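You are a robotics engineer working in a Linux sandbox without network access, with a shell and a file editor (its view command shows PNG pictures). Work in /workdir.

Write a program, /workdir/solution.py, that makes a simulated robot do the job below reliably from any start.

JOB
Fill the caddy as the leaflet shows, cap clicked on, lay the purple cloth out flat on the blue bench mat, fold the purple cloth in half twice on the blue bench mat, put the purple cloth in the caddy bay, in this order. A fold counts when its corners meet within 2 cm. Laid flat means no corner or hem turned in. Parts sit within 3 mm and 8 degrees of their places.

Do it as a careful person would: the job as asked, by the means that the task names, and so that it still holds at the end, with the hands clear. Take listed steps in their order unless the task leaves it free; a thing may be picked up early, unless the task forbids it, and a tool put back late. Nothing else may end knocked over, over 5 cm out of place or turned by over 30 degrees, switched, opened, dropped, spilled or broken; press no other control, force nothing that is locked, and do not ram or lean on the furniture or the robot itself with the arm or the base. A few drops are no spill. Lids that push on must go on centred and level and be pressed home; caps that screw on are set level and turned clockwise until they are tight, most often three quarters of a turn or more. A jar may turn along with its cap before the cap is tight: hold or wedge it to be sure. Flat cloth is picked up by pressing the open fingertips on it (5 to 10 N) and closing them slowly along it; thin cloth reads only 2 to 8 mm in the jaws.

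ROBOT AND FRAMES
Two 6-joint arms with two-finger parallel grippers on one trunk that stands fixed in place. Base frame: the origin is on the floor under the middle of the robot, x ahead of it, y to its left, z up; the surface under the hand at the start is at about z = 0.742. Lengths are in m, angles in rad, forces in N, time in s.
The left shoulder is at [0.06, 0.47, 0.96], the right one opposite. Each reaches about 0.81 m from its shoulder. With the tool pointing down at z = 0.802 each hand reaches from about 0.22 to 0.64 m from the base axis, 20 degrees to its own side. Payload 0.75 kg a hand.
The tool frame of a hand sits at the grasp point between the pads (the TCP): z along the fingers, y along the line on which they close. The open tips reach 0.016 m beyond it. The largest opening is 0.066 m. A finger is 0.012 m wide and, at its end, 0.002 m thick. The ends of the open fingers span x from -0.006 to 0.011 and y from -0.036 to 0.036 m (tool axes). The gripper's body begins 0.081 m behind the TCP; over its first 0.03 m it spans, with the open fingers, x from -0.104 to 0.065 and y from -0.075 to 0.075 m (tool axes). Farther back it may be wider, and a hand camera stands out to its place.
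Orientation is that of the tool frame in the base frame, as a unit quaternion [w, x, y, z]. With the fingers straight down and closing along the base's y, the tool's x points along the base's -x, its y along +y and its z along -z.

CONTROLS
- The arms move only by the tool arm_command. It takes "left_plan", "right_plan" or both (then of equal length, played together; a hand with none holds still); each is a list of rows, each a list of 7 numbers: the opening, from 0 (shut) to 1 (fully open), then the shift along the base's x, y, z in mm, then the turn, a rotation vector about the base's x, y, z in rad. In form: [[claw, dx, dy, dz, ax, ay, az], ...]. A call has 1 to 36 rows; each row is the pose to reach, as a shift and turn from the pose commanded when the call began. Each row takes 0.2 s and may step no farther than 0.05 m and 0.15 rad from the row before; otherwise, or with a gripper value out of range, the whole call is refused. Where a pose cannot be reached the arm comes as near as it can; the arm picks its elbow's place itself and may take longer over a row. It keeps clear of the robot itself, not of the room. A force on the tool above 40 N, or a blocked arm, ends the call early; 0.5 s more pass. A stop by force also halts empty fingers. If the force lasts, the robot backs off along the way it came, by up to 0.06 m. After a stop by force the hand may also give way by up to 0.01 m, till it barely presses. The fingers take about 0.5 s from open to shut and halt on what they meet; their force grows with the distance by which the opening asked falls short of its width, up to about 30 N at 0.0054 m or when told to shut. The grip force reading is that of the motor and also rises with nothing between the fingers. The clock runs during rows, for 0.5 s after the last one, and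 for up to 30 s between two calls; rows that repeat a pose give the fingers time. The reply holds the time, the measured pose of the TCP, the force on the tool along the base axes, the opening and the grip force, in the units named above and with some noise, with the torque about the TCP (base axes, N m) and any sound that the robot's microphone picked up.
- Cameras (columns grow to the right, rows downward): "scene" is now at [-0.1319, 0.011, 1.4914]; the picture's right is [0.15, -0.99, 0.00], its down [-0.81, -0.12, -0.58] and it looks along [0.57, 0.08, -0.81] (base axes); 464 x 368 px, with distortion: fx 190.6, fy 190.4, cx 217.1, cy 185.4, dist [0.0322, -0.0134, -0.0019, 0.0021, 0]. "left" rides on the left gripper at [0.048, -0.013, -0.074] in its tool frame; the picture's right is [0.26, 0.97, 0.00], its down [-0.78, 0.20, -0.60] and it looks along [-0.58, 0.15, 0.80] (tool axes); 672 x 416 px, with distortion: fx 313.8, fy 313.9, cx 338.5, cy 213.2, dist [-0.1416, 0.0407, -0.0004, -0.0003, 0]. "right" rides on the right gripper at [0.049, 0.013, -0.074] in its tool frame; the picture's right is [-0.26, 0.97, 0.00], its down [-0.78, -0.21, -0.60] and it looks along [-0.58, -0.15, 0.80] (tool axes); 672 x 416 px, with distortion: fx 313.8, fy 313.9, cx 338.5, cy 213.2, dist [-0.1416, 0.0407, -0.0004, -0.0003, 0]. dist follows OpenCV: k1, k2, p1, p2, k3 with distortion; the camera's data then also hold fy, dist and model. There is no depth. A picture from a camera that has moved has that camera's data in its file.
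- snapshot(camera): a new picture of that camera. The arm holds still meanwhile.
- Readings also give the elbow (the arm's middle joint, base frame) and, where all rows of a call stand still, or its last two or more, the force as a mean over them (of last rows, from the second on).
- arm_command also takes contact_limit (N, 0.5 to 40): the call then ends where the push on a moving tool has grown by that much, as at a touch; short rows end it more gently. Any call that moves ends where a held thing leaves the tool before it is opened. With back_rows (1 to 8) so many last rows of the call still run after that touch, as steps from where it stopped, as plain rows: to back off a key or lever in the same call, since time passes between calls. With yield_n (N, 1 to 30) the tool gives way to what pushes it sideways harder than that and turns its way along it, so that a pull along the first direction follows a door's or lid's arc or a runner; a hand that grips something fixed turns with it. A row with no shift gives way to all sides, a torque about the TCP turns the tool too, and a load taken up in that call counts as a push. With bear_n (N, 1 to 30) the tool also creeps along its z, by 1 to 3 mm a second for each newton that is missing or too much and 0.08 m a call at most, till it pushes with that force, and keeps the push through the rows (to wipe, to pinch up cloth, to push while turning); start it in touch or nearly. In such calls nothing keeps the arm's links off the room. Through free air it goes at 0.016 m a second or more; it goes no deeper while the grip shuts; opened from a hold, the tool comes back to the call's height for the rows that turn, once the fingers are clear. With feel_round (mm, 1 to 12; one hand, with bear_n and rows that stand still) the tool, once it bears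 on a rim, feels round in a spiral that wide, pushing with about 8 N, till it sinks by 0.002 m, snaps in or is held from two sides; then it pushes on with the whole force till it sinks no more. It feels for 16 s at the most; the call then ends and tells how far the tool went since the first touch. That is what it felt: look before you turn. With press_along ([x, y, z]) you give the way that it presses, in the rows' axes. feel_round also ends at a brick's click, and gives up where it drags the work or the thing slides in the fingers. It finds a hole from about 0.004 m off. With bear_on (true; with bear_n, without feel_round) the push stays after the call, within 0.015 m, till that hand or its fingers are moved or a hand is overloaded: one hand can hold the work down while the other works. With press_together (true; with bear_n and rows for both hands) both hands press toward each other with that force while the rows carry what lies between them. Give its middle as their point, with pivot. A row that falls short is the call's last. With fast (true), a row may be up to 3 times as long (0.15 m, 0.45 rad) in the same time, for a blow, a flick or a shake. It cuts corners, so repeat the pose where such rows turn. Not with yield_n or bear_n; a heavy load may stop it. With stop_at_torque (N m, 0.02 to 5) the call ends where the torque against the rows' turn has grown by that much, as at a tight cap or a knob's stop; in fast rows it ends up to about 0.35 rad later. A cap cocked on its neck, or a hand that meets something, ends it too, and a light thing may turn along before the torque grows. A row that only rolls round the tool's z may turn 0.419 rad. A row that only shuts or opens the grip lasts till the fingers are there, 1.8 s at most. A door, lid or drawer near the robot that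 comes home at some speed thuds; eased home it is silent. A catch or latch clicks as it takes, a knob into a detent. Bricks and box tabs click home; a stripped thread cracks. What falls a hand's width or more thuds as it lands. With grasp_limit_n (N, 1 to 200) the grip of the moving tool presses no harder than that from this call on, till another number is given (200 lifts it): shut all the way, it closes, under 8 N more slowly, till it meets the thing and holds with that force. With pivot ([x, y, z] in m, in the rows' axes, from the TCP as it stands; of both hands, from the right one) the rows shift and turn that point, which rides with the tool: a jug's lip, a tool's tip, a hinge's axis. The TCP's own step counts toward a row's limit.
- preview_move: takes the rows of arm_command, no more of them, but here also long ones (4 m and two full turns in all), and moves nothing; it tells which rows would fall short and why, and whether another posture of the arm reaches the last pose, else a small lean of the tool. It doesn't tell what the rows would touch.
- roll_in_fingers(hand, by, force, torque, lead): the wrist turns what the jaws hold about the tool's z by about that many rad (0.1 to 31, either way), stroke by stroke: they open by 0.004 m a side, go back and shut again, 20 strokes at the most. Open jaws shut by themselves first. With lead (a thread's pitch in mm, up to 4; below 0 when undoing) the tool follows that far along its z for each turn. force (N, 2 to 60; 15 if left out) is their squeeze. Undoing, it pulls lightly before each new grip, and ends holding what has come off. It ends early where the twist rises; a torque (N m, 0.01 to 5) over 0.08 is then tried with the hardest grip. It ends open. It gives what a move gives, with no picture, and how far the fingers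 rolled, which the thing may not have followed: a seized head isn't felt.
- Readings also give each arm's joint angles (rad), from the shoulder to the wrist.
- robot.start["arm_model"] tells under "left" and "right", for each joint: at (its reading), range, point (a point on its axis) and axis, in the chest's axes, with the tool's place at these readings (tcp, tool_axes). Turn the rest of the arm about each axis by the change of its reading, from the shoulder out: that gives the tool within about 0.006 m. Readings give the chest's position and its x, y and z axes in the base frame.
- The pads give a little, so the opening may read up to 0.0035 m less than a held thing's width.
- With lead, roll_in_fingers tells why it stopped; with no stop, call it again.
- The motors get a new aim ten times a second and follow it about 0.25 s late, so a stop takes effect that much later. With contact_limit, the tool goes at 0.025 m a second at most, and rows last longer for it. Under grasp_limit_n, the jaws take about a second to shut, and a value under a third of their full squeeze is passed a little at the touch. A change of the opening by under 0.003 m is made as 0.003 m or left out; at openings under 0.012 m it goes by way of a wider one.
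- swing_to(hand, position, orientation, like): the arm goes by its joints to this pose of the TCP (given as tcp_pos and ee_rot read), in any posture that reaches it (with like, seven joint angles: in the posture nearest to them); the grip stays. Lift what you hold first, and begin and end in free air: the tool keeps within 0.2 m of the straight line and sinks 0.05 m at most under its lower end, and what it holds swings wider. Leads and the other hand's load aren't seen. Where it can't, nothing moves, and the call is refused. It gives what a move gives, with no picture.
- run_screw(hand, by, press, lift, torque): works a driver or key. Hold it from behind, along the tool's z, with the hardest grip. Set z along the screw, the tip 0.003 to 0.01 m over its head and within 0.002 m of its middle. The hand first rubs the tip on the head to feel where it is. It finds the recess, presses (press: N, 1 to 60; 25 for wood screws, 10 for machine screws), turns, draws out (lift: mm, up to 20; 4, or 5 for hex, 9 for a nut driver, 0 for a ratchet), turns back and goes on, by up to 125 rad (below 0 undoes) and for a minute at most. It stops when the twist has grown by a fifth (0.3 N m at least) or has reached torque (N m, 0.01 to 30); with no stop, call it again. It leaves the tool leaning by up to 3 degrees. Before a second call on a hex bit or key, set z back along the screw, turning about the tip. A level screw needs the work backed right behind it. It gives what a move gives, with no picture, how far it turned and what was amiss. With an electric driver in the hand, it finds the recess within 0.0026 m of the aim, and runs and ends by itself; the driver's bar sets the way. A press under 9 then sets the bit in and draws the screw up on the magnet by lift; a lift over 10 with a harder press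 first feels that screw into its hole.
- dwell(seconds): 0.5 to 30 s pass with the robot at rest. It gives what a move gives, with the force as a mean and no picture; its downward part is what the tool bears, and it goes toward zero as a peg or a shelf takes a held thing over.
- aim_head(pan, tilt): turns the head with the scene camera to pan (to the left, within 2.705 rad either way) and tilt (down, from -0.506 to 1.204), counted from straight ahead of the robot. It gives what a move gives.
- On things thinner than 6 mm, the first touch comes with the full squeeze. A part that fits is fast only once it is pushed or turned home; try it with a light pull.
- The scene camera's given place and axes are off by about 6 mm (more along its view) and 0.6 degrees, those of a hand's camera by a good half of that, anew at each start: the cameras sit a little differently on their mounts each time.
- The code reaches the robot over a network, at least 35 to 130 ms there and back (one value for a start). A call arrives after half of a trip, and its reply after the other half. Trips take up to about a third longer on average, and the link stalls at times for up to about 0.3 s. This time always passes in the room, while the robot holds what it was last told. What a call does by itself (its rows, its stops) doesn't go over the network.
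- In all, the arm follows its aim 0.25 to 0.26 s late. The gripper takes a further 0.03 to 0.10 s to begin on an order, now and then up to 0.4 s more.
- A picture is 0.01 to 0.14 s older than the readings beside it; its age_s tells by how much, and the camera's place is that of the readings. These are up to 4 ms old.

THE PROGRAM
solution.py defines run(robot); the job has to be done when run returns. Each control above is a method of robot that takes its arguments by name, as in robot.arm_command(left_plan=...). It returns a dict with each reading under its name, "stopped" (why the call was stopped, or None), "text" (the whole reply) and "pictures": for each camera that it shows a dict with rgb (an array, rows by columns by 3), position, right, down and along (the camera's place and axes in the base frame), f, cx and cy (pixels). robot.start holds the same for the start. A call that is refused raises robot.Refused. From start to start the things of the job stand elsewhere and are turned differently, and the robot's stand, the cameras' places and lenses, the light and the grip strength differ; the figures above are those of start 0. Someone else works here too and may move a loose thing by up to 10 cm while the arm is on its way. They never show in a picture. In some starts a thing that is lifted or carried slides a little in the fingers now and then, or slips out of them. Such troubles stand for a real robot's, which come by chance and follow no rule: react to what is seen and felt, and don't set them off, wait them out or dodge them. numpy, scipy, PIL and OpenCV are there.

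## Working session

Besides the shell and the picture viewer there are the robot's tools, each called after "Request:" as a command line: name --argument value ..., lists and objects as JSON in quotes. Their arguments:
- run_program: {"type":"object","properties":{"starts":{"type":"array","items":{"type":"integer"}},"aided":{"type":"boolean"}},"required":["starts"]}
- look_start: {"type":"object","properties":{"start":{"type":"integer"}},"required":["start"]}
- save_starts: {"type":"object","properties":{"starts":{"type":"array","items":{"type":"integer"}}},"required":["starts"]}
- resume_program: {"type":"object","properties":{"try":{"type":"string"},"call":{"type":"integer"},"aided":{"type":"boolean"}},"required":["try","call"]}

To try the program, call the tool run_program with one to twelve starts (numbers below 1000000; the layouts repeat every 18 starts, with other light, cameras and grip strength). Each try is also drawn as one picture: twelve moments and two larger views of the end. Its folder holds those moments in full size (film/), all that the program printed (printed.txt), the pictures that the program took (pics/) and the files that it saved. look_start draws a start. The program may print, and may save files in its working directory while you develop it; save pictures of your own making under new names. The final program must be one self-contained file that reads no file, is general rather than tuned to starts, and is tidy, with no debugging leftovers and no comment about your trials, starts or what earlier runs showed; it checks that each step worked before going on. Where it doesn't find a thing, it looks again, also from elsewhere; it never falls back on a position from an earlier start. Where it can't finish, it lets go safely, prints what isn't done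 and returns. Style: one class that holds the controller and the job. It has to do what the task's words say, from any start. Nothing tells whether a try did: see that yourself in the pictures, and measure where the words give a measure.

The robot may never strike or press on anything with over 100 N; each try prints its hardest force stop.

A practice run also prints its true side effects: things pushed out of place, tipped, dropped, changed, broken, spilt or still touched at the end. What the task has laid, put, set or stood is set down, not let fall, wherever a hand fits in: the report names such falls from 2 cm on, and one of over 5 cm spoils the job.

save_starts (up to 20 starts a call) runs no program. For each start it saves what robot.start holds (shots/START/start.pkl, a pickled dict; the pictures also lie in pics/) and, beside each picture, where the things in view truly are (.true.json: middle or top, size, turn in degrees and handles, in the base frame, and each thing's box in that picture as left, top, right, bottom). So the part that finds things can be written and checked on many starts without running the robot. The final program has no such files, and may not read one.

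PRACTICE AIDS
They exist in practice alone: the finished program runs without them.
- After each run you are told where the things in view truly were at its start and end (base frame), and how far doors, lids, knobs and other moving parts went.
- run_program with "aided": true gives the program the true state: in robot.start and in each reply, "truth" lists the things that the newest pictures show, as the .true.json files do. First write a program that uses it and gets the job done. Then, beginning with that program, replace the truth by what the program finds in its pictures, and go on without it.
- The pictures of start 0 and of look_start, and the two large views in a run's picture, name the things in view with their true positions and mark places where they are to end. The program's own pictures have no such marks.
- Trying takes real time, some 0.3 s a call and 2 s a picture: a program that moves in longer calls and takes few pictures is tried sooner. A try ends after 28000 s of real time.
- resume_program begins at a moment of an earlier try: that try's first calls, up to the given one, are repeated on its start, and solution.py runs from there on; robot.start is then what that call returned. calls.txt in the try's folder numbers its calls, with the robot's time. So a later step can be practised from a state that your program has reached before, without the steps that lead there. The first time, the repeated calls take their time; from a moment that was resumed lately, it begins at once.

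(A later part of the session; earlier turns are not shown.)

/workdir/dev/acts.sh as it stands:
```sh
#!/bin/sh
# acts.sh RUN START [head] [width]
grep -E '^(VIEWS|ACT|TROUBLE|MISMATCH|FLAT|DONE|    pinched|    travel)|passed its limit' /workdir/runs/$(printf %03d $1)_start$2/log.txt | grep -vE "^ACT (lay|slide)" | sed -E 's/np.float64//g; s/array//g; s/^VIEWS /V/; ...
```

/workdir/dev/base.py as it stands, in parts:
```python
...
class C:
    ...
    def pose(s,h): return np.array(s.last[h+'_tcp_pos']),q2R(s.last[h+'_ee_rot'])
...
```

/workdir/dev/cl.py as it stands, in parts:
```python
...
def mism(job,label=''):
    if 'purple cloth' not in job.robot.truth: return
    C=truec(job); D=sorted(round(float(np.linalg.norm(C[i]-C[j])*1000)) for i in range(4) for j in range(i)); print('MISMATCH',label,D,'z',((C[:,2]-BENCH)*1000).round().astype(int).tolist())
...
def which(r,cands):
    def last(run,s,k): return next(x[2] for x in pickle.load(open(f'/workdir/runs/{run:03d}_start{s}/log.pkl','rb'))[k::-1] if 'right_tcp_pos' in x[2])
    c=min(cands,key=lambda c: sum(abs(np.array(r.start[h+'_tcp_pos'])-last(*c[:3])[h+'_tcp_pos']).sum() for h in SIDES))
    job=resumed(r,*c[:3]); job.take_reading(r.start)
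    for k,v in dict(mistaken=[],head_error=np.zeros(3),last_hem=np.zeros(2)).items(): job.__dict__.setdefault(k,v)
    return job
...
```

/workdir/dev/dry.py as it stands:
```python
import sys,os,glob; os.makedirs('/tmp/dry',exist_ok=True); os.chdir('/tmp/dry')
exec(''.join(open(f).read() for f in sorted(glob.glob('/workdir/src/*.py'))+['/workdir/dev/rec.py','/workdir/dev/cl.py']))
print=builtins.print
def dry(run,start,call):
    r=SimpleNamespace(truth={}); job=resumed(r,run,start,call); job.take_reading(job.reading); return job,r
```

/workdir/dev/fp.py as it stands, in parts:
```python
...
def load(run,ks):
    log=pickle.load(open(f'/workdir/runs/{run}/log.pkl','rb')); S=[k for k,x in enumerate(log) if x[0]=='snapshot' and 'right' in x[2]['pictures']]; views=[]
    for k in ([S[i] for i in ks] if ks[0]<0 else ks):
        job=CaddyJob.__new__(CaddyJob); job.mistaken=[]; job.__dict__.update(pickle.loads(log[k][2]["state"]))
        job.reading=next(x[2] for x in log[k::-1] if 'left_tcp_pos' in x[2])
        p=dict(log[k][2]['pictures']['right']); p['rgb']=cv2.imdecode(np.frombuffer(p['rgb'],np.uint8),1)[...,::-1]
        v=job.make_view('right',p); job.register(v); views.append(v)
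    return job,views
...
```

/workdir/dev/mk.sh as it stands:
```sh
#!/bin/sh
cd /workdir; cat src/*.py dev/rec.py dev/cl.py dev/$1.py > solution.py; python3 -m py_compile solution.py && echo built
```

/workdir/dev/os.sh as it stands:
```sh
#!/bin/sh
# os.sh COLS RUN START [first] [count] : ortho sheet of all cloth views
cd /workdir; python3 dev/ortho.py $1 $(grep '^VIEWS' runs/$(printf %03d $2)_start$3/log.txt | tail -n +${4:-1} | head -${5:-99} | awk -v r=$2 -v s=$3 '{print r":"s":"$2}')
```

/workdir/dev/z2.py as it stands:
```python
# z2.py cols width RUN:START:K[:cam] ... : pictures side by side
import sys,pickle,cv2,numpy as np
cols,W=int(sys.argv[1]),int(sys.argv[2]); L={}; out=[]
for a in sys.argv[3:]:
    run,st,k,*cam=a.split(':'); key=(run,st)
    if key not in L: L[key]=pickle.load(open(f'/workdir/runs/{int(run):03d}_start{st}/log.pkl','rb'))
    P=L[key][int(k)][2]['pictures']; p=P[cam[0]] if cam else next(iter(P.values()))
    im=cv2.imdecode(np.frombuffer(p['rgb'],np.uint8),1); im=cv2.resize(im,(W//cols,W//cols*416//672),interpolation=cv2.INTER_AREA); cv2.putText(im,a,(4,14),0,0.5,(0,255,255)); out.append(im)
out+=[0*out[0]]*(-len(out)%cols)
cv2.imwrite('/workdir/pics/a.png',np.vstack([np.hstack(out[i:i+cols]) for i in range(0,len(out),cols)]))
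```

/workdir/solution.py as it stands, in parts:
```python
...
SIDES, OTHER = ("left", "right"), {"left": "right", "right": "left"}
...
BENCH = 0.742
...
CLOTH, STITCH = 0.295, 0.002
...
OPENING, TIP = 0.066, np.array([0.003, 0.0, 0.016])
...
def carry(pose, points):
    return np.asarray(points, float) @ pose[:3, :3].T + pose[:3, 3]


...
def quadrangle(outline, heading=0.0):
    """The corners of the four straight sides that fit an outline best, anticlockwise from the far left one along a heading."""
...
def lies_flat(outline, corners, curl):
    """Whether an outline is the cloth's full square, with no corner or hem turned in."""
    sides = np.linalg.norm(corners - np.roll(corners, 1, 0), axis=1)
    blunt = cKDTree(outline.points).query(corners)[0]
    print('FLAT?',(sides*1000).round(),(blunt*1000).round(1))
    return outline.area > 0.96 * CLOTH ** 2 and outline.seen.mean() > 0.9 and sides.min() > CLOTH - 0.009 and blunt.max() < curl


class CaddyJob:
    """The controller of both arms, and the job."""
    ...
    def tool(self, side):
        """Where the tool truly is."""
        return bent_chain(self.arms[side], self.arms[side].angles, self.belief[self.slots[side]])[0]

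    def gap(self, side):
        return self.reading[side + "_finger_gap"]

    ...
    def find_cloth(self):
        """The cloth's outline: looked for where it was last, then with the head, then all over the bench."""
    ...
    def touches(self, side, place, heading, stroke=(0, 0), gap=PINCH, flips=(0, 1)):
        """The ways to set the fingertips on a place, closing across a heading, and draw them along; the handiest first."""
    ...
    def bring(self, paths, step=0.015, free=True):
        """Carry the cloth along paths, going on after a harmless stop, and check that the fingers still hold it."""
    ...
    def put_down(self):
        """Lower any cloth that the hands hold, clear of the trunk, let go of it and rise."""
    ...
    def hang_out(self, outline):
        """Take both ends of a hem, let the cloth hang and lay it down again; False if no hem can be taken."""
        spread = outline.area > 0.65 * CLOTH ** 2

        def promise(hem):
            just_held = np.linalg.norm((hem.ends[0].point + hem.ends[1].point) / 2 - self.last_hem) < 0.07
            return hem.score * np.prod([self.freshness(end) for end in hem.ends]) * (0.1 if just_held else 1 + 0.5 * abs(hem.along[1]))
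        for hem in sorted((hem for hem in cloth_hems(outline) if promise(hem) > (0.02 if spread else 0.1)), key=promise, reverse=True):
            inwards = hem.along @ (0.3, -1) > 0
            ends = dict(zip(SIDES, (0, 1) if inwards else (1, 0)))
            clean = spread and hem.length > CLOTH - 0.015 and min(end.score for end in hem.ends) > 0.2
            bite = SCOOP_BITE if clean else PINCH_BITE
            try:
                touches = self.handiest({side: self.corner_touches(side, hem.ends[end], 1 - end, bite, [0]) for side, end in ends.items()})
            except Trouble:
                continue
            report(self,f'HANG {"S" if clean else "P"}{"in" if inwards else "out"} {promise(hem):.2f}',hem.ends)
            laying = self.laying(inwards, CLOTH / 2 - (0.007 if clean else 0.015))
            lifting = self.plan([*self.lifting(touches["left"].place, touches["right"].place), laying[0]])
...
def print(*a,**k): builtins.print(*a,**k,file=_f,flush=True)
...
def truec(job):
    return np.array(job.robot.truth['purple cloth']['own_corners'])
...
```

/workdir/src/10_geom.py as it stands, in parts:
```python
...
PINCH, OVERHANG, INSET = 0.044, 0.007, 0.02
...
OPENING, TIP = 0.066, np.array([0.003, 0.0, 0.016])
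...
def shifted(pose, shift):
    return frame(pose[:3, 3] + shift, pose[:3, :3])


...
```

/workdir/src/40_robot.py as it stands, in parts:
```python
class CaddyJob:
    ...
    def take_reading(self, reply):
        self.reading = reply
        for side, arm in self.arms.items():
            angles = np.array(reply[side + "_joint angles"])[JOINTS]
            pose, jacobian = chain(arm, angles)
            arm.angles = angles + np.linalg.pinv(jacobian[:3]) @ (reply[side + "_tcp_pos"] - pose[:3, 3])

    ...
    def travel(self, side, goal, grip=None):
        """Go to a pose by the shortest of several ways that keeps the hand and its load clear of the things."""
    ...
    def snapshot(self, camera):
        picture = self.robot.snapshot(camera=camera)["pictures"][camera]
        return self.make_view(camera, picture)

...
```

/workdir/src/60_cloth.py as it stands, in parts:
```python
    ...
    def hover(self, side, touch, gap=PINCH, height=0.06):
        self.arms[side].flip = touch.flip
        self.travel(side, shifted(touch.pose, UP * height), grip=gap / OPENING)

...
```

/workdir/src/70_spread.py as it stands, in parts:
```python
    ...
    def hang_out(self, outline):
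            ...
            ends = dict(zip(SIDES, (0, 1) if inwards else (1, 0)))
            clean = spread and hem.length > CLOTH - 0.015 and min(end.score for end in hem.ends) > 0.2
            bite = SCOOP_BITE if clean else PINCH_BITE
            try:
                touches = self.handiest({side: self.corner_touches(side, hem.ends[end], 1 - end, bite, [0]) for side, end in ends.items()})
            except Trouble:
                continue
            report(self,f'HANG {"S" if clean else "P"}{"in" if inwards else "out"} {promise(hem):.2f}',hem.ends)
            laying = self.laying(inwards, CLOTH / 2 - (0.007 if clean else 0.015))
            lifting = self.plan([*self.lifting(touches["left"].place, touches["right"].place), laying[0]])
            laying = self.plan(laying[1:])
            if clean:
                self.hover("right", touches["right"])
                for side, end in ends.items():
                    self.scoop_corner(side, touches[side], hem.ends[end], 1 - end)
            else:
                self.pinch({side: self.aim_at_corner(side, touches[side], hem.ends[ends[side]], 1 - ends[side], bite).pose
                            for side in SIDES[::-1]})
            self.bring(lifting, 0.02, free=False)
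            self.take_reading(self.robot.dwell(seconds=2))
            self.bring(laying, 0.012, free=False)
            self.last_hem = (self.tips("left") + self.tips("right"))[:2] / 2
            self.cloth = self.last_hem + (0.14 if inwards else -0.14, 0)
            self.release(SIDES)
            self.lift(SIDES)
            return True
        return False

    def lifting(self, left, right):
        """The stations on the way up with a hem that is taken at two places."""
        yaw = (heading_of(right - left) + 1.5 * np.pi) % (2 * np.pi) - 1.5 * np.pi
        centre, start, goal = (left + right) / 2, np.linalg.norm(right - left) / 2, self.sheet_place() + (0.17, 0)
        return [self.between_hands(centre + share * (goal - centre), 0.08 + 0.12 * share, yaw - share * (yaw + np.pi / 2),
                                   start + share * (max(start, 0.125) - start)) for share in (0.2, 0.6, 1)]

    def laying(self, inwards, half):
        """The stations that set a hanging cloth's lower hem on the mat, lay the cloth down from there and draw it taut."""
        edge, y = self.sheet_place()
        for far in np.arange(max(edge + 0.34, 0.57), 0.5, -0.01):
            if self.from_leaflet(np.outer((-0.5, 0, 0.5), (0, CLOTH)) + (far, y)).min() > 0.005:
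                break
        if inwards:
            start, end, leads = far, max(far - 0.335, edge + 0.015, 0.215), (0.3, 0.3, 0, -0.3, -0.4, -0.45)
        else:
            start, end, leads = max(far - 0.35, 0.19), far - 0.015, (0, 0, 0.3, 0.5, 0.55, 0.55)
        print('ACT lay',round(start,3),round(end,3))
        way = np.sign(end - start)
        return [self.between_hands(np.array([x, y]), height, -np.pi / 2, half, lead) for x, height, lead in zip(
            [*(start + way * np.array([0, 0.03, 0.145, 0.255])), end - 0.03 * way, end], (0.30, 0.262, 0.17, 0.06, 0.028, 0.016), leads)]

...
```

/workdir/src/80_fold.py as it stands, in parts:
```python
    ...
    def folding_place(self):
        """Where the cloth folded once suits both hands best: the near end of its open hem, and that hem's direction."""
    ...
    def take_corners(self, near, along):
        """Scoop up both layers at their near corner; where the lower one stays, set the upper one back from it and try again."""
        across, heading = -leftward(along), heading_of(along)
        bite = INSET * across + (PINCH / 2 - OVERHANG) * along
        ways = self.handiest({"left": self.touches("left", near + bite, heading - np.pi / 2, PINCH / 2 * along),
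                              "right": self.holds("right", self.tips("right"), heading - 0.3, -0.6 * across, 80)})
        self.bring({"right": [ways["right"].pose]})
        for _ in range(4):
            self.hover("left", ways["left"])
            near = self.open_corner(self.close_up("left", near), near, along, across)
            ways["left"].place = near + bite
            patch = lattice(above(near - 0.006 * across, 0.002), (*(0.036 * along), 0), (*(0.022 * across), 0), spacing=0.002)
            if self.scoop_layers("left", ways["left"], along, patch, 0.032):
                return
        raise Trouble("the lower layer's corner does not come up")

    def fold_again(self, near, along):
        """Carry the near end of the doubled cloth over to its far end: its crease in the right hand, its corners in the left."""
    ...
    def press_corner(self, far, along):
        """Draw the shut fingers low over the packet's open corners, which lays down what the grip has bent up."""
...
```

```bash
cd /workdir && cat old/80_middle_lift.py | sed -n '/def fold_again/,$p' | head -50; grep -l "trial(" dev/e*.py; for r in $(seq 50 75); do for d in runs/0${r}_start*; do grep -H "MISMATCH" $d/log.txt 2>/dev/null | sed -E 's/runs.//; s/.log.txt:MISMATCH//' | cut -c1-75 | tail -2; done; done | tail -42; python3 dev/z2.py 2 1200 101:19:130 101:20:151
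```

```text
    def fold_again(self, ahead):
        """Fold the doubled cloth, whose crease lies ahead of its hems."""
        outline = self.view_cloth("left", self.cloth)
        corners = quadrangle(outline, heading_of(ahead))
        print('ACT sides',(np.linalg.norm(corners - np.roll(corners, 1, 0), axis=1)*1000).round())
        near = self.sheet_place()
        self.halve(np.roll(corners, -1, 0), 0, (0.009, 0.013), 0.45, np.array([max(near[0] + 0.03, 0.29) + CLOTH / 2, near[1]]), -np.pi / 2)
dev/e44.py
050_start1 01 25 23 29 03 25 12 33 02 48 13 24
050_start1 01 25 23 29 03 25 12 33 02 48 13 24
051_start1 01 62 23 52 03 55 12 66 02 5 13 104
051_start1 01 65 23 52 03 54 12 68 02 4 13 106
052_start1 01 26 23 37 03 14 12 27 02 47 13 16
052_start1 01 26 23 37 03 13 12 27 02 46 13 16
053_start1 01 25 23 22 03 46 12 52 02 30 13 67
053_start1 01 25 23 23 03 47 12 52 02 30 13 68
054_start1 01 100 23 101 03 14 12 10 02 90 13 111
054_start1 01 103 23 108 03 14 12 10 02 93 13 117
055_start1 01 288 23 289 03 6 12 10 02 295 13 283
055_start1 01 277 23 277 03 20 12 11 02 286 13 269
056_start1 01 293 23 297 03 5 12 10 02 302 13 288
057_start1 01 101 23 93 03 5 12 9 02 93 13 100
057_start1 01 103 23 94 03 4 12 9 02 95 13 102
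058_start1 01 42 23 12 03 4 12 35 02 10 13 44
058_start1 01 46 23 20 03 3 12 28 02 18 13 48
059_start1 01 29 23 17 03 9 12 10 02 21 13 27
059_start1 01 54 23 24 03 9 12 75 02 29 13 57
061_start1 01 268 23 274 03 22 12 16 02 266 13 276
061_start1 01 19 23 17 03 23 12 18 02 14 13 8
063_start1 01 30 23 38 03 13 12 4 02 31 13 36
063_start1 01 30 23 38 03 13 12 3 02 31 13 36
065_start19 half 0.303 0.131 [8, 10, 291, 294, 297, 301] z [1, 6, 1, 1]
065_start19 packet [8, 9, 22, 22, 29, 29] z [2, 19, 21, 1]
066_start37 half 0.300 0.131 [5, 28, 289, 292, 294, 297] z [1, 1, 2, 1]
066_start37 packet [18, 23, 27, 28, 28, 39] z [1, 12, 16, 1]
067_start55 laid [3, 9, 40, 43, 48, 50] z [5, 9, 12, 7]
067_start55 stowed [3, 9, 40, 42, 48, 50] z [5, 8, 12, 7]
068_start55 half 0.303 0.133 [3, 6, 292, 293, 297, 297] z [1, 2, 4, 1]
068_start55 packet [4, 20, 30, 32, 33, 33] z [1, 17, 31, 2]
069_start55 half 0.303 0.134 [3, 6, 293, 293, 297, 297] z [1, 2, 4, 1]
069_start55 packet [10, 21, 27, 107, 107, 111] z [1, 15, 18, 1]
070_start55 half 0.303 0.134 [3, 6, 293, 293, 297, 297] z [1, 2, 4, 1]
072_start55 half 0.303 0.134 [3, 6, 293, 293, 297, 297] z [1, 2, 4, 1]
073_start2 laid [3, 10, 11, 13, 18, 21] z [5, 11, 6, 5]
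073_start2 stowed [4, 10, 12, 12, 16, 20] z [5, 11, 6, 5]
```

View /workdir/pics/a.png

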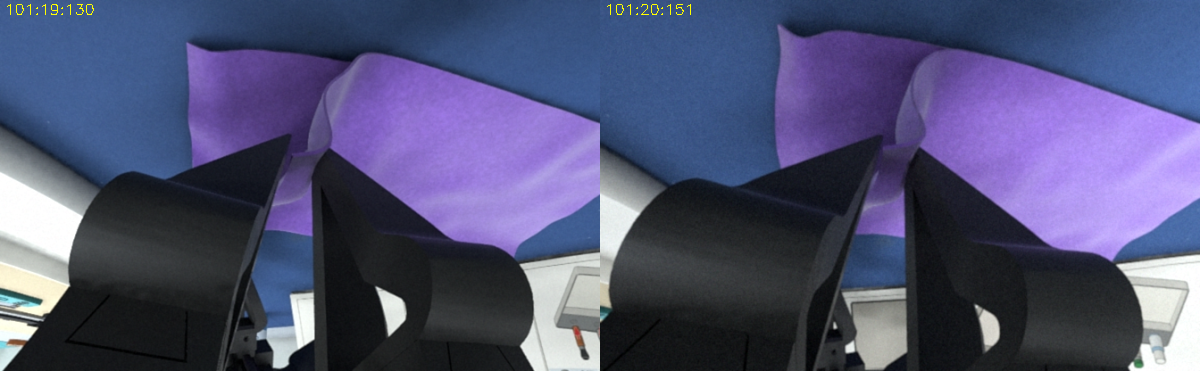

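```bash
cd /workdir && sed -n '/#146 /,/#161 /p' runs/101_start19/log.txt | grep "^  #" | cut -c1-110; cat > dev/e60.py <<'E'
def main(r):
    log=pickle.load(open('/workdir/runs/101_start19/log.pkl','rb'))
    job=which(r,[(101,19,150)])
    for k in range(151,157):
        n,kw,_=log[k]
        if n=='arm_command':
            if k in (151,153):
                kw={h:v[::-1][::2][::-1] for h,v in kw.items()}; kw['fast']=True
            job.take_reading(r.arm_command(**kw)); mism(job,str(k))
    for _ in range(3): r.dwell(seconds=30); r.snapshot(camera='left'); mism(job,'wait')
E
sh dev/mk.sh e60
```

```text
  #146 t=357.4 arm_command l n=4 p=[0.2983, -0.0703, 0.7641] F=[-2.0, -6.3, 9.3] gap=0.0066 gf=4.3 {'bear_n': 
  #147 t=358.8 arm_command l n=4 p=[0.2994, -0.0691, 0.764] F=[-0.9, -8.2, 8.7] gap=0.0041 gf=32.7 {'bear_n': 
  #148 t=360.2 arm_command l n=4 p=[0.3044, -0.0659, 0.7824] F=[2.3, -5.5, -2.1] gap=0.0037 gf=33.1  w=3.3 
  #149 t=361.8 arm_command l n=5 p=[0.3174, -0.0511, 0.8079] F=[3.1, -9.4, -4.3] gap=0.0037 gf=33.5  w=4.0 
  #150 snapshot {'camera': 'left'}
  #151 t=366.6 arm_command l n=15 p=[0.3884, 0.0322, 0.865] F=[3.1, -4.4, -2.6] gap=0.0037 gf=32.9 r n=15 p=[0
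  #152 snapshot {'camera': 'left'}
  #153 t=372.2 arm_command l n=18 p=[0.4551, 0.1127, 0.7808] F=[-1.6, 0.7, 1.3] gap=0.0036 gf=32.9 r n=18 p=[0
  #154 t=383.2 arm_command l n=4 p=[0.454, 0.1133, 0.7792] F=[-1.7, 0.5, 1.3] gap=0.0201 gf=0.0 r n=4 p=[0.531
  #155 t=385.1 arm_command l n=6 p=[0.4621, 0.1399, 0.8281] F=[3.9, -1.3, -2.4] gap=0.0201 gf=0.1 r n=6 p=[0.5
  #156 t=387.8 arm_command l n=10 p=[0.4362, 0.1099, 0.8211] F=[-2.7, 3.7, 1.7] gap=0.044 gf=0.1  w=2.2 
  #157 snapshot {'camera': 'left'}
  #158 t=389.9 arm_command l n=5 p=[0.4363, 0.1069, 0.7932] F=[0.1, -0.1, 1.4] gap=0.0 gf=24.6  w=1.8 
  #159 t=392.8 arm_command l n=10 p=[0.4569, 0.129, 0.7693] F=[0.4, -1.3, 0.4] gap=0.0 gf=24.3  w=4.1 
  #160 t=394.6 arm_command l n=6 p=[0.4572, 0.1295, 0.8173] F=[-0.1, -0.6, -2.9] gap=0.0 gf=24.6  w=3.7 
  #161 t=401.6 arm_command r n=30 p=[0.2995, -0.4964, 1.0308] F=[2.8, 0.3, 0.9] gap=0.0199 gf=0.0  w=5.1 
built
```

Request:
resume_program --try "runs/101_start19" --call 150 --aided true

```text
start 19: the program ran to its end; ended at 465 s after 11 calls; force stops 0; side effects: none; picture: runs/102_start19/film.png
truly, at the start (base frame, m): screen cleaner bottle middle [0.648, -0.327, 0.791], turned -80.0 degrees; swab tube middle [0.531, -0.343, 0.784], turned -100.0 degrees; dust brush middle [0.499, -0.453, 0.793], turned -108.0 degrees; spray cap middle [0.611, -0.434, 0.756], turned 99.0 degrees; purple cloth middle [0.441, 0.315, 0.755], its own corners [[0.45, 0.382, 0.748], [0.411, 0.316, 0.741], [0.44, 0.197, 0.741], [0.53, 0.372, 0.741]], 24% lying open; blue bench mat top [0.455, -0.15, 0.742], turned -90.0 degrees; caddy bay top [0.301, -0.335, 0.746], turned -90.0 degrees; cleaning caddy middle [0.335, -0.335, 0.757], turned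 -90.0 degrees; leaflet middle [0.69, -0.021, 0.875], turned -98.0 degrees
truly, at the end (base frame, m): screen cleaner bottle middle [0.648, -0.327, 0.791], turned -80.0 degrees; swab tube middle [0.531, -0.343, 0.784], turned -100.0 degrees; dust brush middle [0.499, -0.453, 0.793], turned -108.0 degrees; purple cloth middle [0.463, 0.04, 0.747], its own corners [[0.456, 0.137, 0.745], [0.452, 0.131, 0.762], [0.456, 0.126, 0.76], [0.462, 0.131, 0.743]], 26% lying open; blue bench mat top [0.455, -0.15, 0.742], turned -90.0 degrees; caddy bay top [0.301, -0.335, 0.746], turned -90.0 degrees; leaflet middle [0.69, -0.021, 0.875], turned -98.0 degrees; cleaning caddy middle [0.335, -0.335, 0.757], turned -90.0 degrees
```

```bash
cd /workdir; grep -E "MISM|^  #|Error" runs/102_start19/log.txt | cut -c1-100
```

```text
  #1 t=364.3 arm_command l n=8 p=[0.3888, 0.0321, 0.8649] F=[3.0, -4.9, -1.2] gap=0.0037 gf=32.7 r n
MISMATCH 151 [9, 9, 162, 162, 162, 163] z [3, 102, 102, 1]
  #2 t=366.9 arm_command l n=9 p=[0.4558, 0.1141, 0.7811] F=[-2.4, 1.3, 0.5] gap=0.0036 gf=32.8 r n=
MISMATCH 153 [9, 9, 38, 38, 38, 40] z [3, 23, 21, 1]
  #3 t=368.9 arm_command l n=4 p=[0.455, 0.1144, 0.7804] F=[-1.9, 0.9, 1.2] gap=0.0201 gf=0.2 r n=4 
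MISMATCH 154 [4, 9, 45, 46, 47, 47] z [3, 35, 32, 1]
  #4 t=370.6 arm_command l n=6 p=[0.4621, 0.1397, 0.8276] F=[4.4, -1.7, -1.9] gap=0.0201 gf=0.3 r n=
MISMATCH 155 [7, 9, 18, 19, 19, 21] z [3, 20, 18, 1]
  #5 t=373.2 arm_command l n=10 p=[0.4367, 0.1099, 0.8213] F=[-1.9, 2.9, -0.3] gap=0.044 gf=0.1  w=1
MISMATCH 156 [7, 9, 18, 19, 19, 21] z [3, 20, 18, 1]
  #6 t=403.7 dwell {'seconds': 30} w=12.0 
  #7 snapshot {'camera': 'left'}
MISMATCH wait [7, 9, 18, 19, 19, 21] z [3, 20, 18, 1]
  #8 t=434.5 dwell {'seconds': 30} w=11.7 
  #9 snapshot {'camera': 'left'}
MISMATCH wait [7, 9, 18, 19, 19, 21] z [3, 20, 18, 1]
  #10 t=465.1 dwell {'seconds': 30} w=11.0 
  #11 snapshot {'camera': 'left'}
MISMATCH wait [7, 9, 18, 19, 19, 21] z [3, 20, 18, 1]
```

```bash
cd /workdir && cat > dev/e61.py <<'E'
def main(r):
    global INSET
    INSET=0.05
    job=which(r,[(101,19,119),(101,20,140)])
    near,along=job.folding_place()
    far,along=job.fold_again(near,along)
    job.press_corner(far,along)
E
sh dev/mk.sh e61
```

```text
built
```

Request:
resume_program --try "runs/101_start19" --call 119 --aided true

```text
start 19: the program ran to its end; ended at 334 s after 7 calls; force stops 0; side effects: cc cloth is still touched; picture: runs/103_start19/film.png
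truly, at the start (base frame, m): screen cleaner bottle middle [0.648, -0.327, 0.791], turned -80.0 degrees; swab tube middle [0.531, -0.343, 0.784], turned -100.0 degrees; dust brush middle [0.499, -0.453, 0.793], turned -108.0 degrees; spray cap middle [0.611, -0.434, 0.756], turned 99.0 degrees; purple cloth middle [0.441, 0.315, 0.755], its own corners [[0.45, 0.382, 0.748], [0.411, 0.316, 0.741], [0.44, 0.197, 0.741], [0.53, 0.372, 0.741]], 24% lying open; blue bench mat top [0.455, -0.15, 0.742], turned -90.0 degrees; caddy bay top [0.301, -0.335, 0.746], turned -90.0 degrees; cleaning caddy middle [0.335, -0.335, 0.757], turned -90.0 degrees; leaflet middle [0.69, -0.021, 0.875], turned -98.0 degrees
truly, at the end (base frame, m): screen cleaner bottle middle [0.648, -0.327, 0.791], turned -80.0 degrees; swab tube middle [0.531, -0.343, 0.784], turned -100.0 degrees; dust brush middle [0.499, -0.453, 0.793], turned -108.0 degrees; spray cap middle [0.611, -0.434, 0.756], turned 99.0 degrees; purple cloth middle [0.413, -0.02, 0.745], its own corners [[0.463, 0.139, 0.746], [0.264, -0.083, 0.745], [0.266, -0.094, 0.743], [0.462, 0.131, 0.743]], 51% lying open; blue bench mat top [0.455, -0.15, 0.742], turned -90.0 degrees; caddy bay top [0.301, -0.335, 0.746], turned -90.0 degrees; cleaning caddy middle [0.335, -0.335, 0.757], turned -90.0 degrees; leaflet middle [0.69, -0.021, 0.875], turned -98.0 degrees
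<run_path>.Trouble: the cloth is not where it was
```

```bash
cd /workdir; grep -E "MISM|uv|stayed|Error|Trouble|snapshot" runs/103_start19/log.txt | cut -c1-120
```

```text
  #2 snapshot {'camera': 'left'}
  #4 snapshot {'camera': 'left'}
MISMATCH half 0.306 0.132 0.51 [9, 11, 291, 298, 298, 304] z [4, 2, 1, 1]
  #7 snapshot {'camera': 'left'}
    raise Trouble("the cloth is not where it was")
<run_path>.Trouble: the cloth is not where it was
```

```bash
cd /workdir && python3 - <<'E'
p='src/80_fold.py'; s=open(p).read()
s=s.replace('''            self.hover("left", ways["left"])
''','''            self.travel("left", shifted(ways["left"].pose, (*((0.02 - INSET) * across), 0.06)), grip=PINCH / OPENING); self.arms["left"].flip = ways["left"].flip
''')
open(p,'w').write(s)
E
sh dev/mk.sh e61
```

```text
built
```

Request:
resume_program --try "runs/101_start19" --call 119 --aided true

```text
start 19: the program ran to its end; ended at 375 s after 29 calls; force stops 0; side effects: none; picture: runs/104_start19/film.png
truly, at the start (base frame, m): screen cleaner bottle middle [0.648, -0.327, 0.791], turned -80.0 degrees; swab tube middle [0.531, -0.343, 0.784], turned -100.0 degrees; dust brush middle [0.499, -0.453, 0.793], turned -108.0 degrees; spray cap middle [0.611, -0.434, 0.756], turned 99.0 degrees; purple cloth middle [0.441, 0.315, 0.755], its own corners [[0.45, 0.382, 0.748], [0.411, 0.316, 0.741], [0.44, 0.197, 0.741], [0.53, 0.372, 0.741]], 24% lying open; blue bench mat top [0.455, -0.15, 0.742], turned -90.0 degrees; caddy bay top [0.301, -0.335, 0.746], turned -90.0 degrees; cleaning caddy middle [0.335, -0.335, 0.757], turned -90.0 degrees; leaflet middle [0.69, -0.021, 0.875], turned -98.0 degrees
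truly, at the end (base frame, m): screen cleaner bottle middle [0.648, -0.327, 0.791], turned -80.0 degrees; swab tube middle [0.531, -0.343, 0.784], turned -100.0 degrees; dust brush middle [0.499, -0.453, 0.793], turned -108.0 degrees; purple cloth middle [0.463, 0.031, 0.748], its own corners [[0.458, 0.136, 0.745], [0.455, 0.123, 0.747], [0.459, 0.117, 0.749], [0.461, 0.131, 0.743]], 27% lying open; blue bench mat top [0.455, -0.15, 0.742], turned -90.0 degrees; caddy bay top [0.301, -0.335, 0.746], turned -90.0 degrees; leaflet middle [0.69, -0.021, 0.875], turned -98.0 degrees; cleaning caddy middle [0.335, -0.335, 0.757], turned -90.0 degrees
```

```bash
cd /workdir; grep -E "MISM|uv|stayed|Error|Trouble|snapshot" runs/104_start19/log.txt | cut -c1-120
```

```text
  #2 snapshot {'camera': 'left'}
  #4 snapshot {'camera': 'left'}
MISMATCH half 0.306 0.132 0.51 [9, 11, 291, 298, 298, 304] z [4, 2, 1, 1]
  #7 snapshot {'camera': 'left'}
  #19 snapshot {'camera': 'left'}
ACT stayed 0.0 0.0 0.0026 [[238, 53, -43], [-15, 51, 0], [-8, 32, 10], [235, 47, -45]]
  #21 snapshot {'camera': 'left'}
MISMATCH released [6, 7, 11, 13, 15, 19] z [3, 5, 7, 1]
   uv [(-3, -11, 3), (-15, -5, 5), (-16, 2, 7), (-5, -5, 1)]
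  #26 snapshot {'camera': 'left'}
MISMATCH pressed [6, 7, 11, 13, 15, 19] z [3, 5, 7, 1]
   uv [(-4, 3, 3), (-15, 9, 5), (-17, 16, 7), (-5, 8, 1)]
```

```bash
cd /workdir && python3 dev/z2.py 2 1300 104:19:7 104:19:19 104:19:21 104:19:26
```

```text
(no output)
```

View /workdir/pics/a.png

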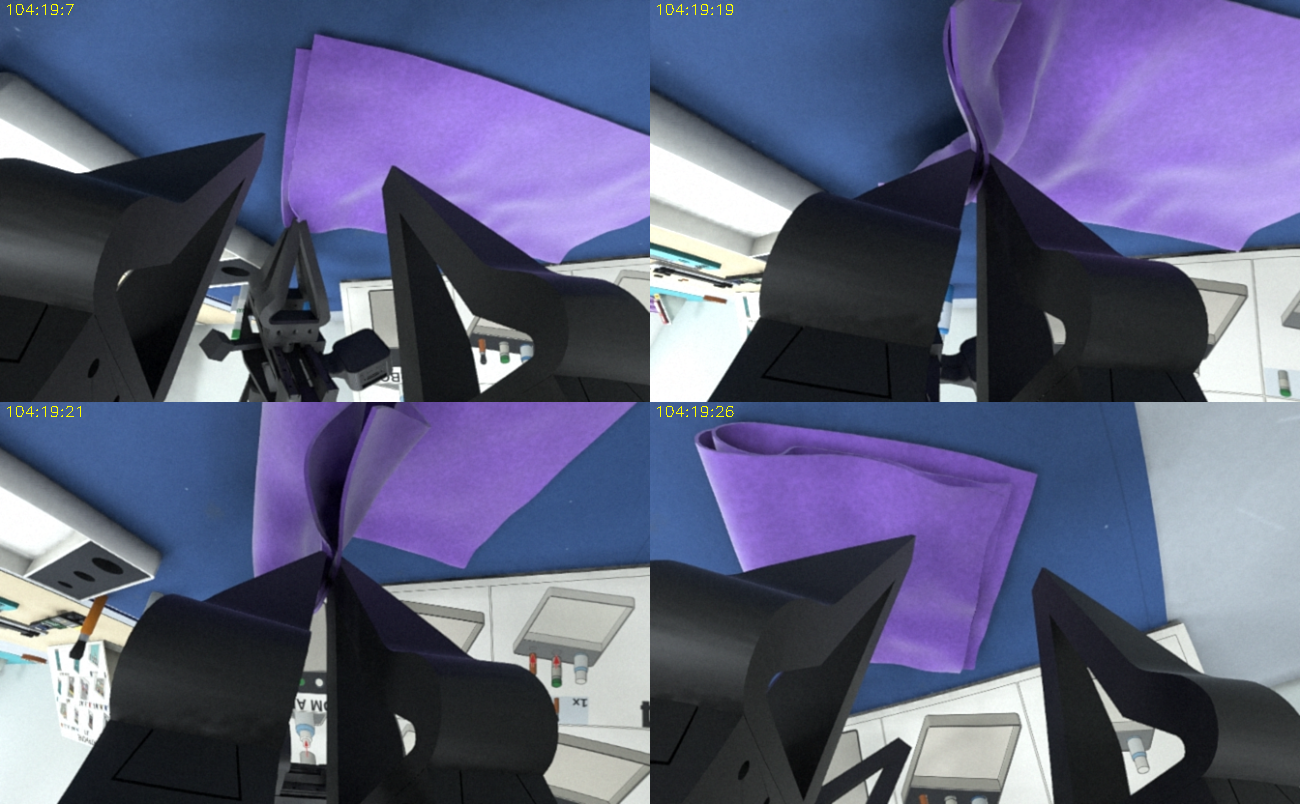

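```bash
cd /workdir && cat > dev/e62.py <<'E'
def main(r):
    global PINCH_BITE
    job=which(r,[(101,19,99)]); job.spent=[]
    src=open(__file__).read() if False else None
    CaddyJob.CLEAN=False
    for bite,half in (((0.030,0.005),0.015),((0.030,0.005),0.015),((0.030,0.002),0.015),((0.030,0.002),0.015),(None,None)):
        o=job.find_cloth(); c=quadrangle(o); lies_flat(o,c,0.01); C=truec(job); print('ACT',(np.linalg.norm(C-np.roll(C,-1,0),axis=1)*1000).round().astype(int),((C[:,2]-BENCH)*1000).round().astype(int))
        if bite is None: break
        PINCH_BITE=bite; job.spent=[]
        try: job.hang_out(o)
        except Trouble as t: print('TROUBLE',t); job.put_down()
E
sh dev/mk.sh e62; sed -i 's/clean = spread and hem.length/clean = False and hem.length/' solution.py
```

```text
built
```

Request:
resume_program --try "runs/101_start19" --call 99 --aided true

```text
start 19: the program ran to its end; ended at 538 s after 85 calls; force stops 0; side effects: none; picture: runs/105_start19/film.png
truly, at the start (base frame, m): screen cleaner bottle middle [0.648, -0.327, 0.791], turned -80.0 degrees; swab tube middle [0.531, -0.343, 0.784], turned -100.0 degrees; dust brush middle [0.499, -0.453, 0.793], turned -108.0 degrees; spray cap middle [0.611, -0.434, 0.756], turned 99.0 degrees; purple cloth middle [0.441, 0.315, 0.755], its own corners [[0.45, 0.382, 0.748], [0.411, 0.316, 0.741], [0.44, 0.197, 0.741], [0.53, 0.372, 0.741]], 24% lying open; blue bench mat top [0.455, -0.15, 0.742], turned -90.0 degrees; caddy bay top [0.301, -0.335, 0.746], turned -90.0 degrees; cleaning caddy middle [0.335, -0.335, 0.757], turned -90.0 degrees; leaflet middle [0.69, -0.021, 0.875], turned -98.0 degrees
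truly, at the end (base frame, m): screen cleaner bottle middle [0.648, -0.327, 0.791], turned -80.0 degrees; swab tube middle [0.531, -0.343, 0.784], turned -100.0 degrees; dust brush middle [0.499, -0.453, 0.793], turned -108.0 degrees; spray cap middle [0.611, -0.434, 0.756], turned 99.0 degrees; purple cloth middle [0.35, -0.006, 0.748], its own corners [[0.235, 0.132, 0.743], [0.231, -0.134, 0.743], [0.484, -0.162, 0.743], [0.489, 0.136, 0.743]], 81% lying open; blue bench mat top [0.455, -0.15, 0.742], turned -90.0 degrees; caddy bay top [0.301, -0.335, 0.746], turned -90.0 degrees; cleaning caddy middle [0.335, -0.335, 0.757], turned -90.0 degrees; back cover middle [0.385, -0.755, 0.748], turned -95.0 degrees; slim battery middle [0.53, -0.665, 0.756], turned -90.0 degrees; main board middle [0.53, -0.755, 0.756], turned -90.0 degrees; board rest middle [0.53, -0.755, 0.747], turned -90.0 degrees
```

```bash
cd /workdir; sh dev/acts.sh 105 19; python3 dev/hj.py 105 19; sh dev/os.sh 4 105 19 2
```

```text
V2,4 a1.0 t1.0|FLAT? [297 297 297 298.] [2.8 3 3.3 4.9]|[294 293 294 294] [4 1 1 1]|HANG Pout 1.48 [(2,5),(3,4)]|p [.24,.24]
V23,25 a0.88 t0.83|FLAT? [279 266 304 271.] [8.9 5.5 6.2 6.5]|[298 274 270 264] [2 1 1 1]|HANG Pin 1.45 [(0,3),(1,2)]|p [.26,.26]
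V43,45 a0.8 t0.82|FLAT? [303 240 275 251.] [4.9 3 2.4 8.2]|[266 265 298 258] [1 1 1 1]|HANG Pout 1.46 [(2,3),(3,4)]|p [.24,.24]
V63,65 a0.85 t0.81|FLAT? [272 266 303 260.] [5.3 7.5 5.6 2.1]|[298 263 264 263] [1 1 1 1]|HANG Pin 1.49 [(0,2),(1,2)]|p [.24,.15]
V83,85 a0.8 t0.81|FLAT? [304 242 274 258.] [6.1 4.3 5.8 9.2]|[266 255 298 254] [1 1 1 1]|
19 (14, [[1, 7, -11], [8, -2, -13]]) (18, [[2, 11, -10], [8, -9, -10]], 264, [16, 14], [0.0024, 0.0024]) after [[13, 2, 1], [21, -4, 1]]
19 (34, [[3, -1, -12], [6, 8, -13]]) (38, [[2, -10, -8], [5, 11, -11]], 264, [17, 17], [0.0026, 0.0026]) after [[-6, 0, 1], [-13, -2, 1]]
19 (54, [[0, 4, -11], [3, -2, -14]]) (58, [[0, 8, -10], [4, -7, -10]], 261, [15, 14], [0.0024, 0.0024]) after [[10, -1, 1], [10, -4, 1]]
19 (74, [[0, -2, -12], [2, 4, -14]]) (78, [[-1, -11, -8], [2, 7, -14]], 265, [17, 18], [0.0015, 0.0024]) after [[-1, 0, 1], [-4, -1, 1]]
```

View /workdir/pics/a.png

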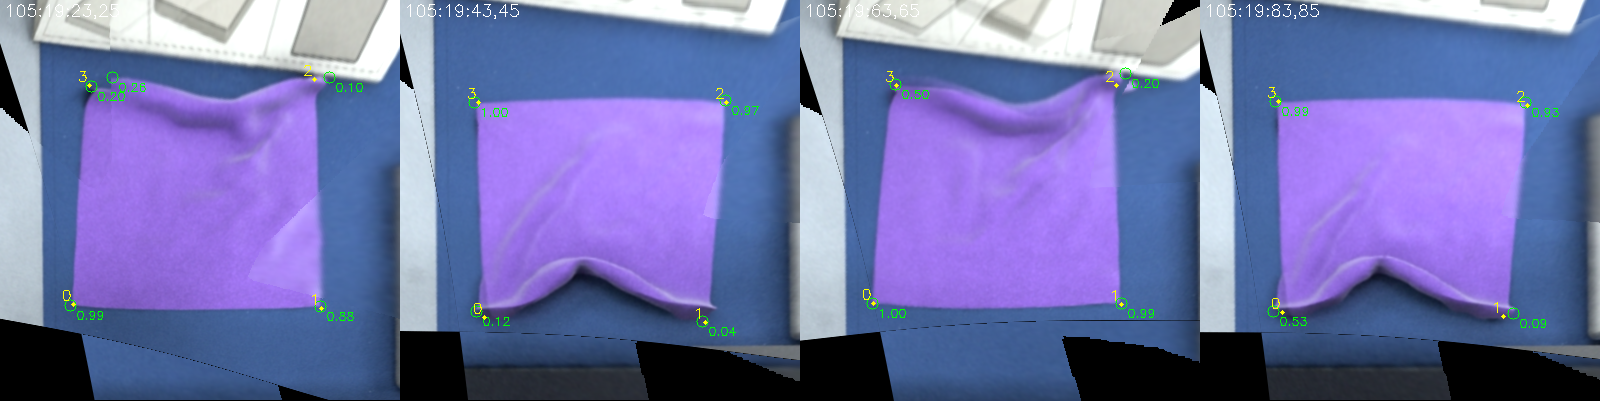

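```bash
cd /workdir && python3 - <<'E'
p='src/70_spread.py'; s=open(p).read()
s=s.replace('''            laying = self.laying(inwards, CLOTH / 2 - (0.007 if clean else 0.015))
''','''            laying = self.laying(inwards, CLOTH / 2 - 0.015)
''')
s=s.replace('''            self.take_reading(self.robot.dwell(seconds=2))
            self.bring(laying, 0.012, free=False)
''','''            wider = self.draw_taut({side: path[-1] for side, path in lifting.items()})
            self.bring({side: [shifted(pose, wider[side]) for pose in path] for side, path in laying.items()}, 0.012, free=False)
''')
s=s.replace('''    def lifting(self''','''    def draw_taut(self, poses):
        """Part the hands from these poses until the hem between them holds them back; returns their shifts."""
        def width(ends):
            return np.linalg.norm(carry(ends["left"], TIP) - carry(ends["right"], TIP))
        for more in (0.0, 0.006, 0.011, 0.015):
            shifts = {"left": (0, more, 0), "right": (0, -more, 0)}
            goals = {side: shifted(poses[side], shifts[side]) for side in SIDES}
            if more:
                self.bring({side: [goals[side]] for side in SIDES}, 0.004, free=False)
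            lag = width(goals) - width({side: self.tool(side) for side in SIDES})
            print('ACT taut',round(width(goals)*1000),round(lag*1000),self.gap('left'),self.gap('right'))
            if lag > 0.009:
                break
        return shifts

    def lifting(self''')
open(p,'w').write(s)
E
cat > dev/e62.py <<'E'
def main(r):
    global PINCH_BITE
    job=which(r,[(101,19,99)]); job.spent=[]
    for bite in ((0.030,0.007),(0.030,0.007),None):
        o=job.find_cloth(); c=quadrangle(o); lies_flat(o,c,0.01); C=truec(job); print('ACT',(np.linalg.norm(C-np.roll(C,-1,0),axis=1)*1000).round().astype(int),((C[:,2]-BENCH)*1000).round().astype(int))
        if bite is None: break
        PINCH_BITE=bite; job.spent=[]
        try: job.hang_out(o)
        except Trouble as t: print('TROUBLE',t); job.put_down()
E
sh dev/mk.sh e62; sed -i 's/clean = spread and hem.length/clean = False and hem.length/' solution.py; awk -F'w=' '/w=/{split($2,a," "); s+=a[1]; n++} END{print s,n}' runs/105_start19/log.txt
```

```text
built
392.4 67
```

Request:
resume_program --try "runs/101_start19" --call 99 --aided true

```text
start 19: the program ran to its end; ended at 391 s after 43 calls; force stops 0; side effects: none; picture: runs/106_start19/film.png
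truly, at the start (base frame, m): screen cleaner bottle middle [0.648, -0.327, 0.791], turned -80.0 degrees; swab tube middle [0.531, -0.343, 0.784], turned -100.0 degrees; dust brush middle [0.499, -0.453, 0.793], turned -108.0 degrees; spray cap middle [0.611, -0.434, 0.756], turned 99.0 degrees; purple cloth middle [0.441, 0.315, 0.755], its own corners [[0.45, 0.382, 0.748], [0.411, 0.316, 0.741], [0.44, 0.197, 0.741], [0.53, 0.372, 0.741]], 24% lying open; blue bench mat top [0.455, -0.15, 0.742], turned -90.0 degrees; caddy bay top [0.301, -0.335, 0.746], turned -90.0 degrees; cleaning caddy middle [0.335, -0.335, 0.757], turned -90.0 degrees; leaflet middle [0.69, -0.021, 0.875], turned -98.0 degrees
truly, at the end (base frame, m): screen cleaner bottle middle [0.648, -0.327, 0.791], turned -80.0 degrees; swab tube middle [0.531, -0.343, 0.784], turned -100.0 degrees; dust brush middle [0.499, -0.453, 0.793], turned -108.0 degrees; spray cap middle [0.611, -0.434, 0.756], turned 99.0 degrees; purple cloth middle [0.348, -0.005, 0.747], its own corners [[0.225, 0.134, 0.743], [0.227, -0.139, 0.743], [0.486, -0.159, 0.743], [0.488, 0.14, 0.743]], 84% lying open; blue bench mat top [0.455, -0.15, 0.742], turned -90.0 degrees; caddy bay top [0.301, -0.335, 0.746], turned -90.0 degrees; cleaning caddy middle [0.335, -0.335, 0.757], turned -90.0 degrees; back cover middle [0.385, -0.755, 0.748], turned -95.0 degrees; slim battery middle [0.53, -0.665, 0.756], turned -90.0 degrees; main board middle [0.53, -0.755, 0.756], turned -90.0 degrees; board rest middle [0.53, -0.755, 0.747], turned -90.0 degrees
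```

```bash
cd /workdir; sh dev/acts.sh 106 19; python3 dev/hj.py 106 19; sh dev/os.sh 4 106 19 2
```

```text
V2,4 a1.0 t1.0|FLAT? [297 296 296 299.] [2.4 2.5 3.1 5.1]|[294 293 294 294] [4 1 1 1]|HANG Pout 1.42 [(2,5),(3,4)]|p [.19,.17]|taut 265 7 .17 .15|taut 277 10 .17 .15
V22,24 a0.91 t0.9|FLAT? [294 261 300 281.] [4.8 4.8 3.7 4.6]|[298 276 287 268] [2 1 1 1]|HANG Pin 1.48 [(0,4),(1,2)]|p [.26,.24]|taut 265 12 .24 .26
V41,43 a0.82 t0.84|FLAT? [305 250 281 246.] [3.8 7.9 0.8 8.2]|[273 260 299 263] [1 1 1 1]|
19 (13, [[6, 9, -10], [10, 1, -13]]) (17, [[5, 12, -10], [11, -9, -9]], 275, [16, 15], [0.0015, 0.0019]) after [[18, 4, 1], [24, -8, 1]]
19 (33, [[5, 0, -12], [9, 8, -13]]) (36, [[4, -10, -7], [7, 8, -12]], 264, [16, 17], [0.0024, 0.0026]) after [[-9, 3, 1], [-9, -6, 1]]
```

View /workdir/pics/a.png

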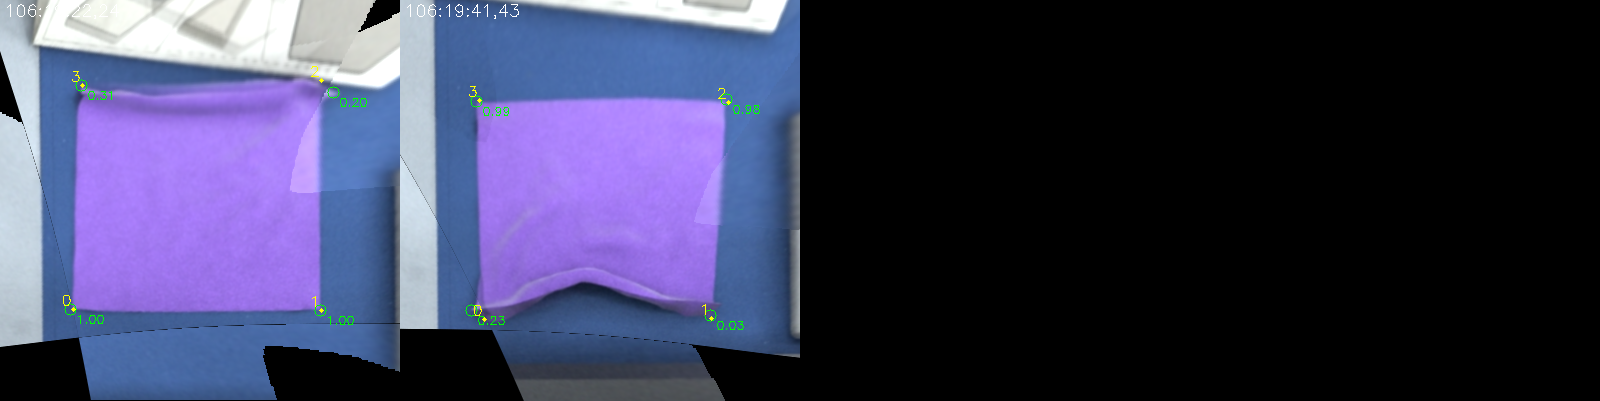

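```bash
cd /workdir && python3 - <<'E'
p='src/70_spread.py'; s=open(p).read()
a=s.index('    def draw_taut('); b=s.index('    def lifting(')
s=s[:a]+s[b:]
s=s.replace('''            wider = self.draw_taut({side: path[-1] for side, path in lifting.items()})
            self.bring({side: [shifted(pose, wider[side]) for pose in path] for side, path in laying.items()}, 0.012, free=False)
''','''            self.take_reading(self.robot.dwell(seconds=1.5))
            self.bring(laying, 0.012, free=False)
''')
s=s.replace("self.laying(inwards, CLOTH / 2 - 0.015)","self.laying(inwards, CLOTH / 2 - (0.007 if clean else 0.012))")
s=s.replace('*self.lifting(touches["left"].place, touches["right"].place)','*self.lifting(touches["left"].place, touches["right"].place, 0 if inwards else 0.7)')
s=s.replace("def lifting(self, left, right):","def lifting(self, left, right, lead):")
s=s.replace("start + share * (max(start, 0.125) - start)) for","start + share * (max(start, 0.125) - start), lead) for")
s=s.replace("(0, 0, 0.3, 0.5, 0.55, 0.55)","(0.75, 0.75, 0.7, 0.55, 0.4, 0.3)")
s=s.replace("            if clean:\n","            print('ACT leans',[round(t.pose[0,2],2) for t in touches.values()],[round(p[0,2],2) for p in lifting['left']+laying['left']])\n            if clean:\n")
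open(p,'w').write(s)
E
sed -i 's/for bite in ((0.030,0.007),(0.030,0.007),None)/for bite in ((0.030,0.009),None)/' dev/e62.py
sh dev/mk.sh e62; sed -i 's/clean = spread and hem.length/clean = False and hem.length/' solution.py
```

```text
built
```

Request:
resume_program --try "runs/101_start19" --call 99 --aided true

```text
start 19: the program ran to its end; ended at 332 s after 26 calls; force stops 0; side effects: none; picture: runs/107_start19/film.png
truly, at the start (base frame, m): screen cleaner bottle middle [0.648, -0.327, 0.791], turned -80.0 degrees; swab tube middle [0.531, -0.343, 0.784], turned -100.0 degrees; dust brush middle [0.499, -0.453, 0.793], turned -108.0 degrees; spray cap middle [0.611, -0.434, 0.756], turned 99.0 degrees; purple cloth middle [0.441, 0.315, 0.755], its own corners [[0.45, 0.382, 0.748], [0.411, 0.316, 0.741], [0.44, 0.197, 0.741], [0.53, 0.372, 0.741]], 24% lying open; blue bench mat top [0.455, -0.15, 0.742], turned -90.0 degrees; caddy bay top [0.301, -0.335, 0.746], turned -90.0 degrees; cleaning caddy middle [0.335, -0.335, 0.757], turned -90.0 degrees; leaflet middle [0.69, -0.021, 0.875], turned -98.0 degrees
truly, at the end (base frame, m): screen cleaner bottle middle [0.648, -0.327, 0.791], turned -80.0 degrees; swab tube middle [0.531, -0.343, 0.784], turned -100.0 degrees; dust brush middle [0.499, -0.453, 0.793], turned -108.0 degrees; spray cap middle [0.611, -0.434, 0.756], turned 99.0 degrees; purple cloth middle [0.441, -0.001, 0.746], its own corners [[0.3, 0.15, 0.744], [0.298, -0.148, 0.743], [0.565, -0.149, 0.743], [0.568, 0.14, 0.743]], 90% lying open; blue bench mat top [0.455, -0.15, 0.742], turned -90.0 degrees; caddy bay top [0.301, -0.335, 0.746], turned -90.0 degrees; cleaning caddy middle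 [0.335, -0.335, 0.757], turned -90.0 degrees; back cover middle [0.385, -0.755, 0.748], turned -95.0 degrees; slim battery middle [0.53, -0.665, 0.756], turned -90.0 degrees; main board middle [0.53, -0.755, 0.756], turned -90.0 degrees; board rest middle [0.53, -0.755, 0.747], turned -90.0 degrees; leaflet middle [0.69, -0.021, 0.875], turned -98.0 degrees
```

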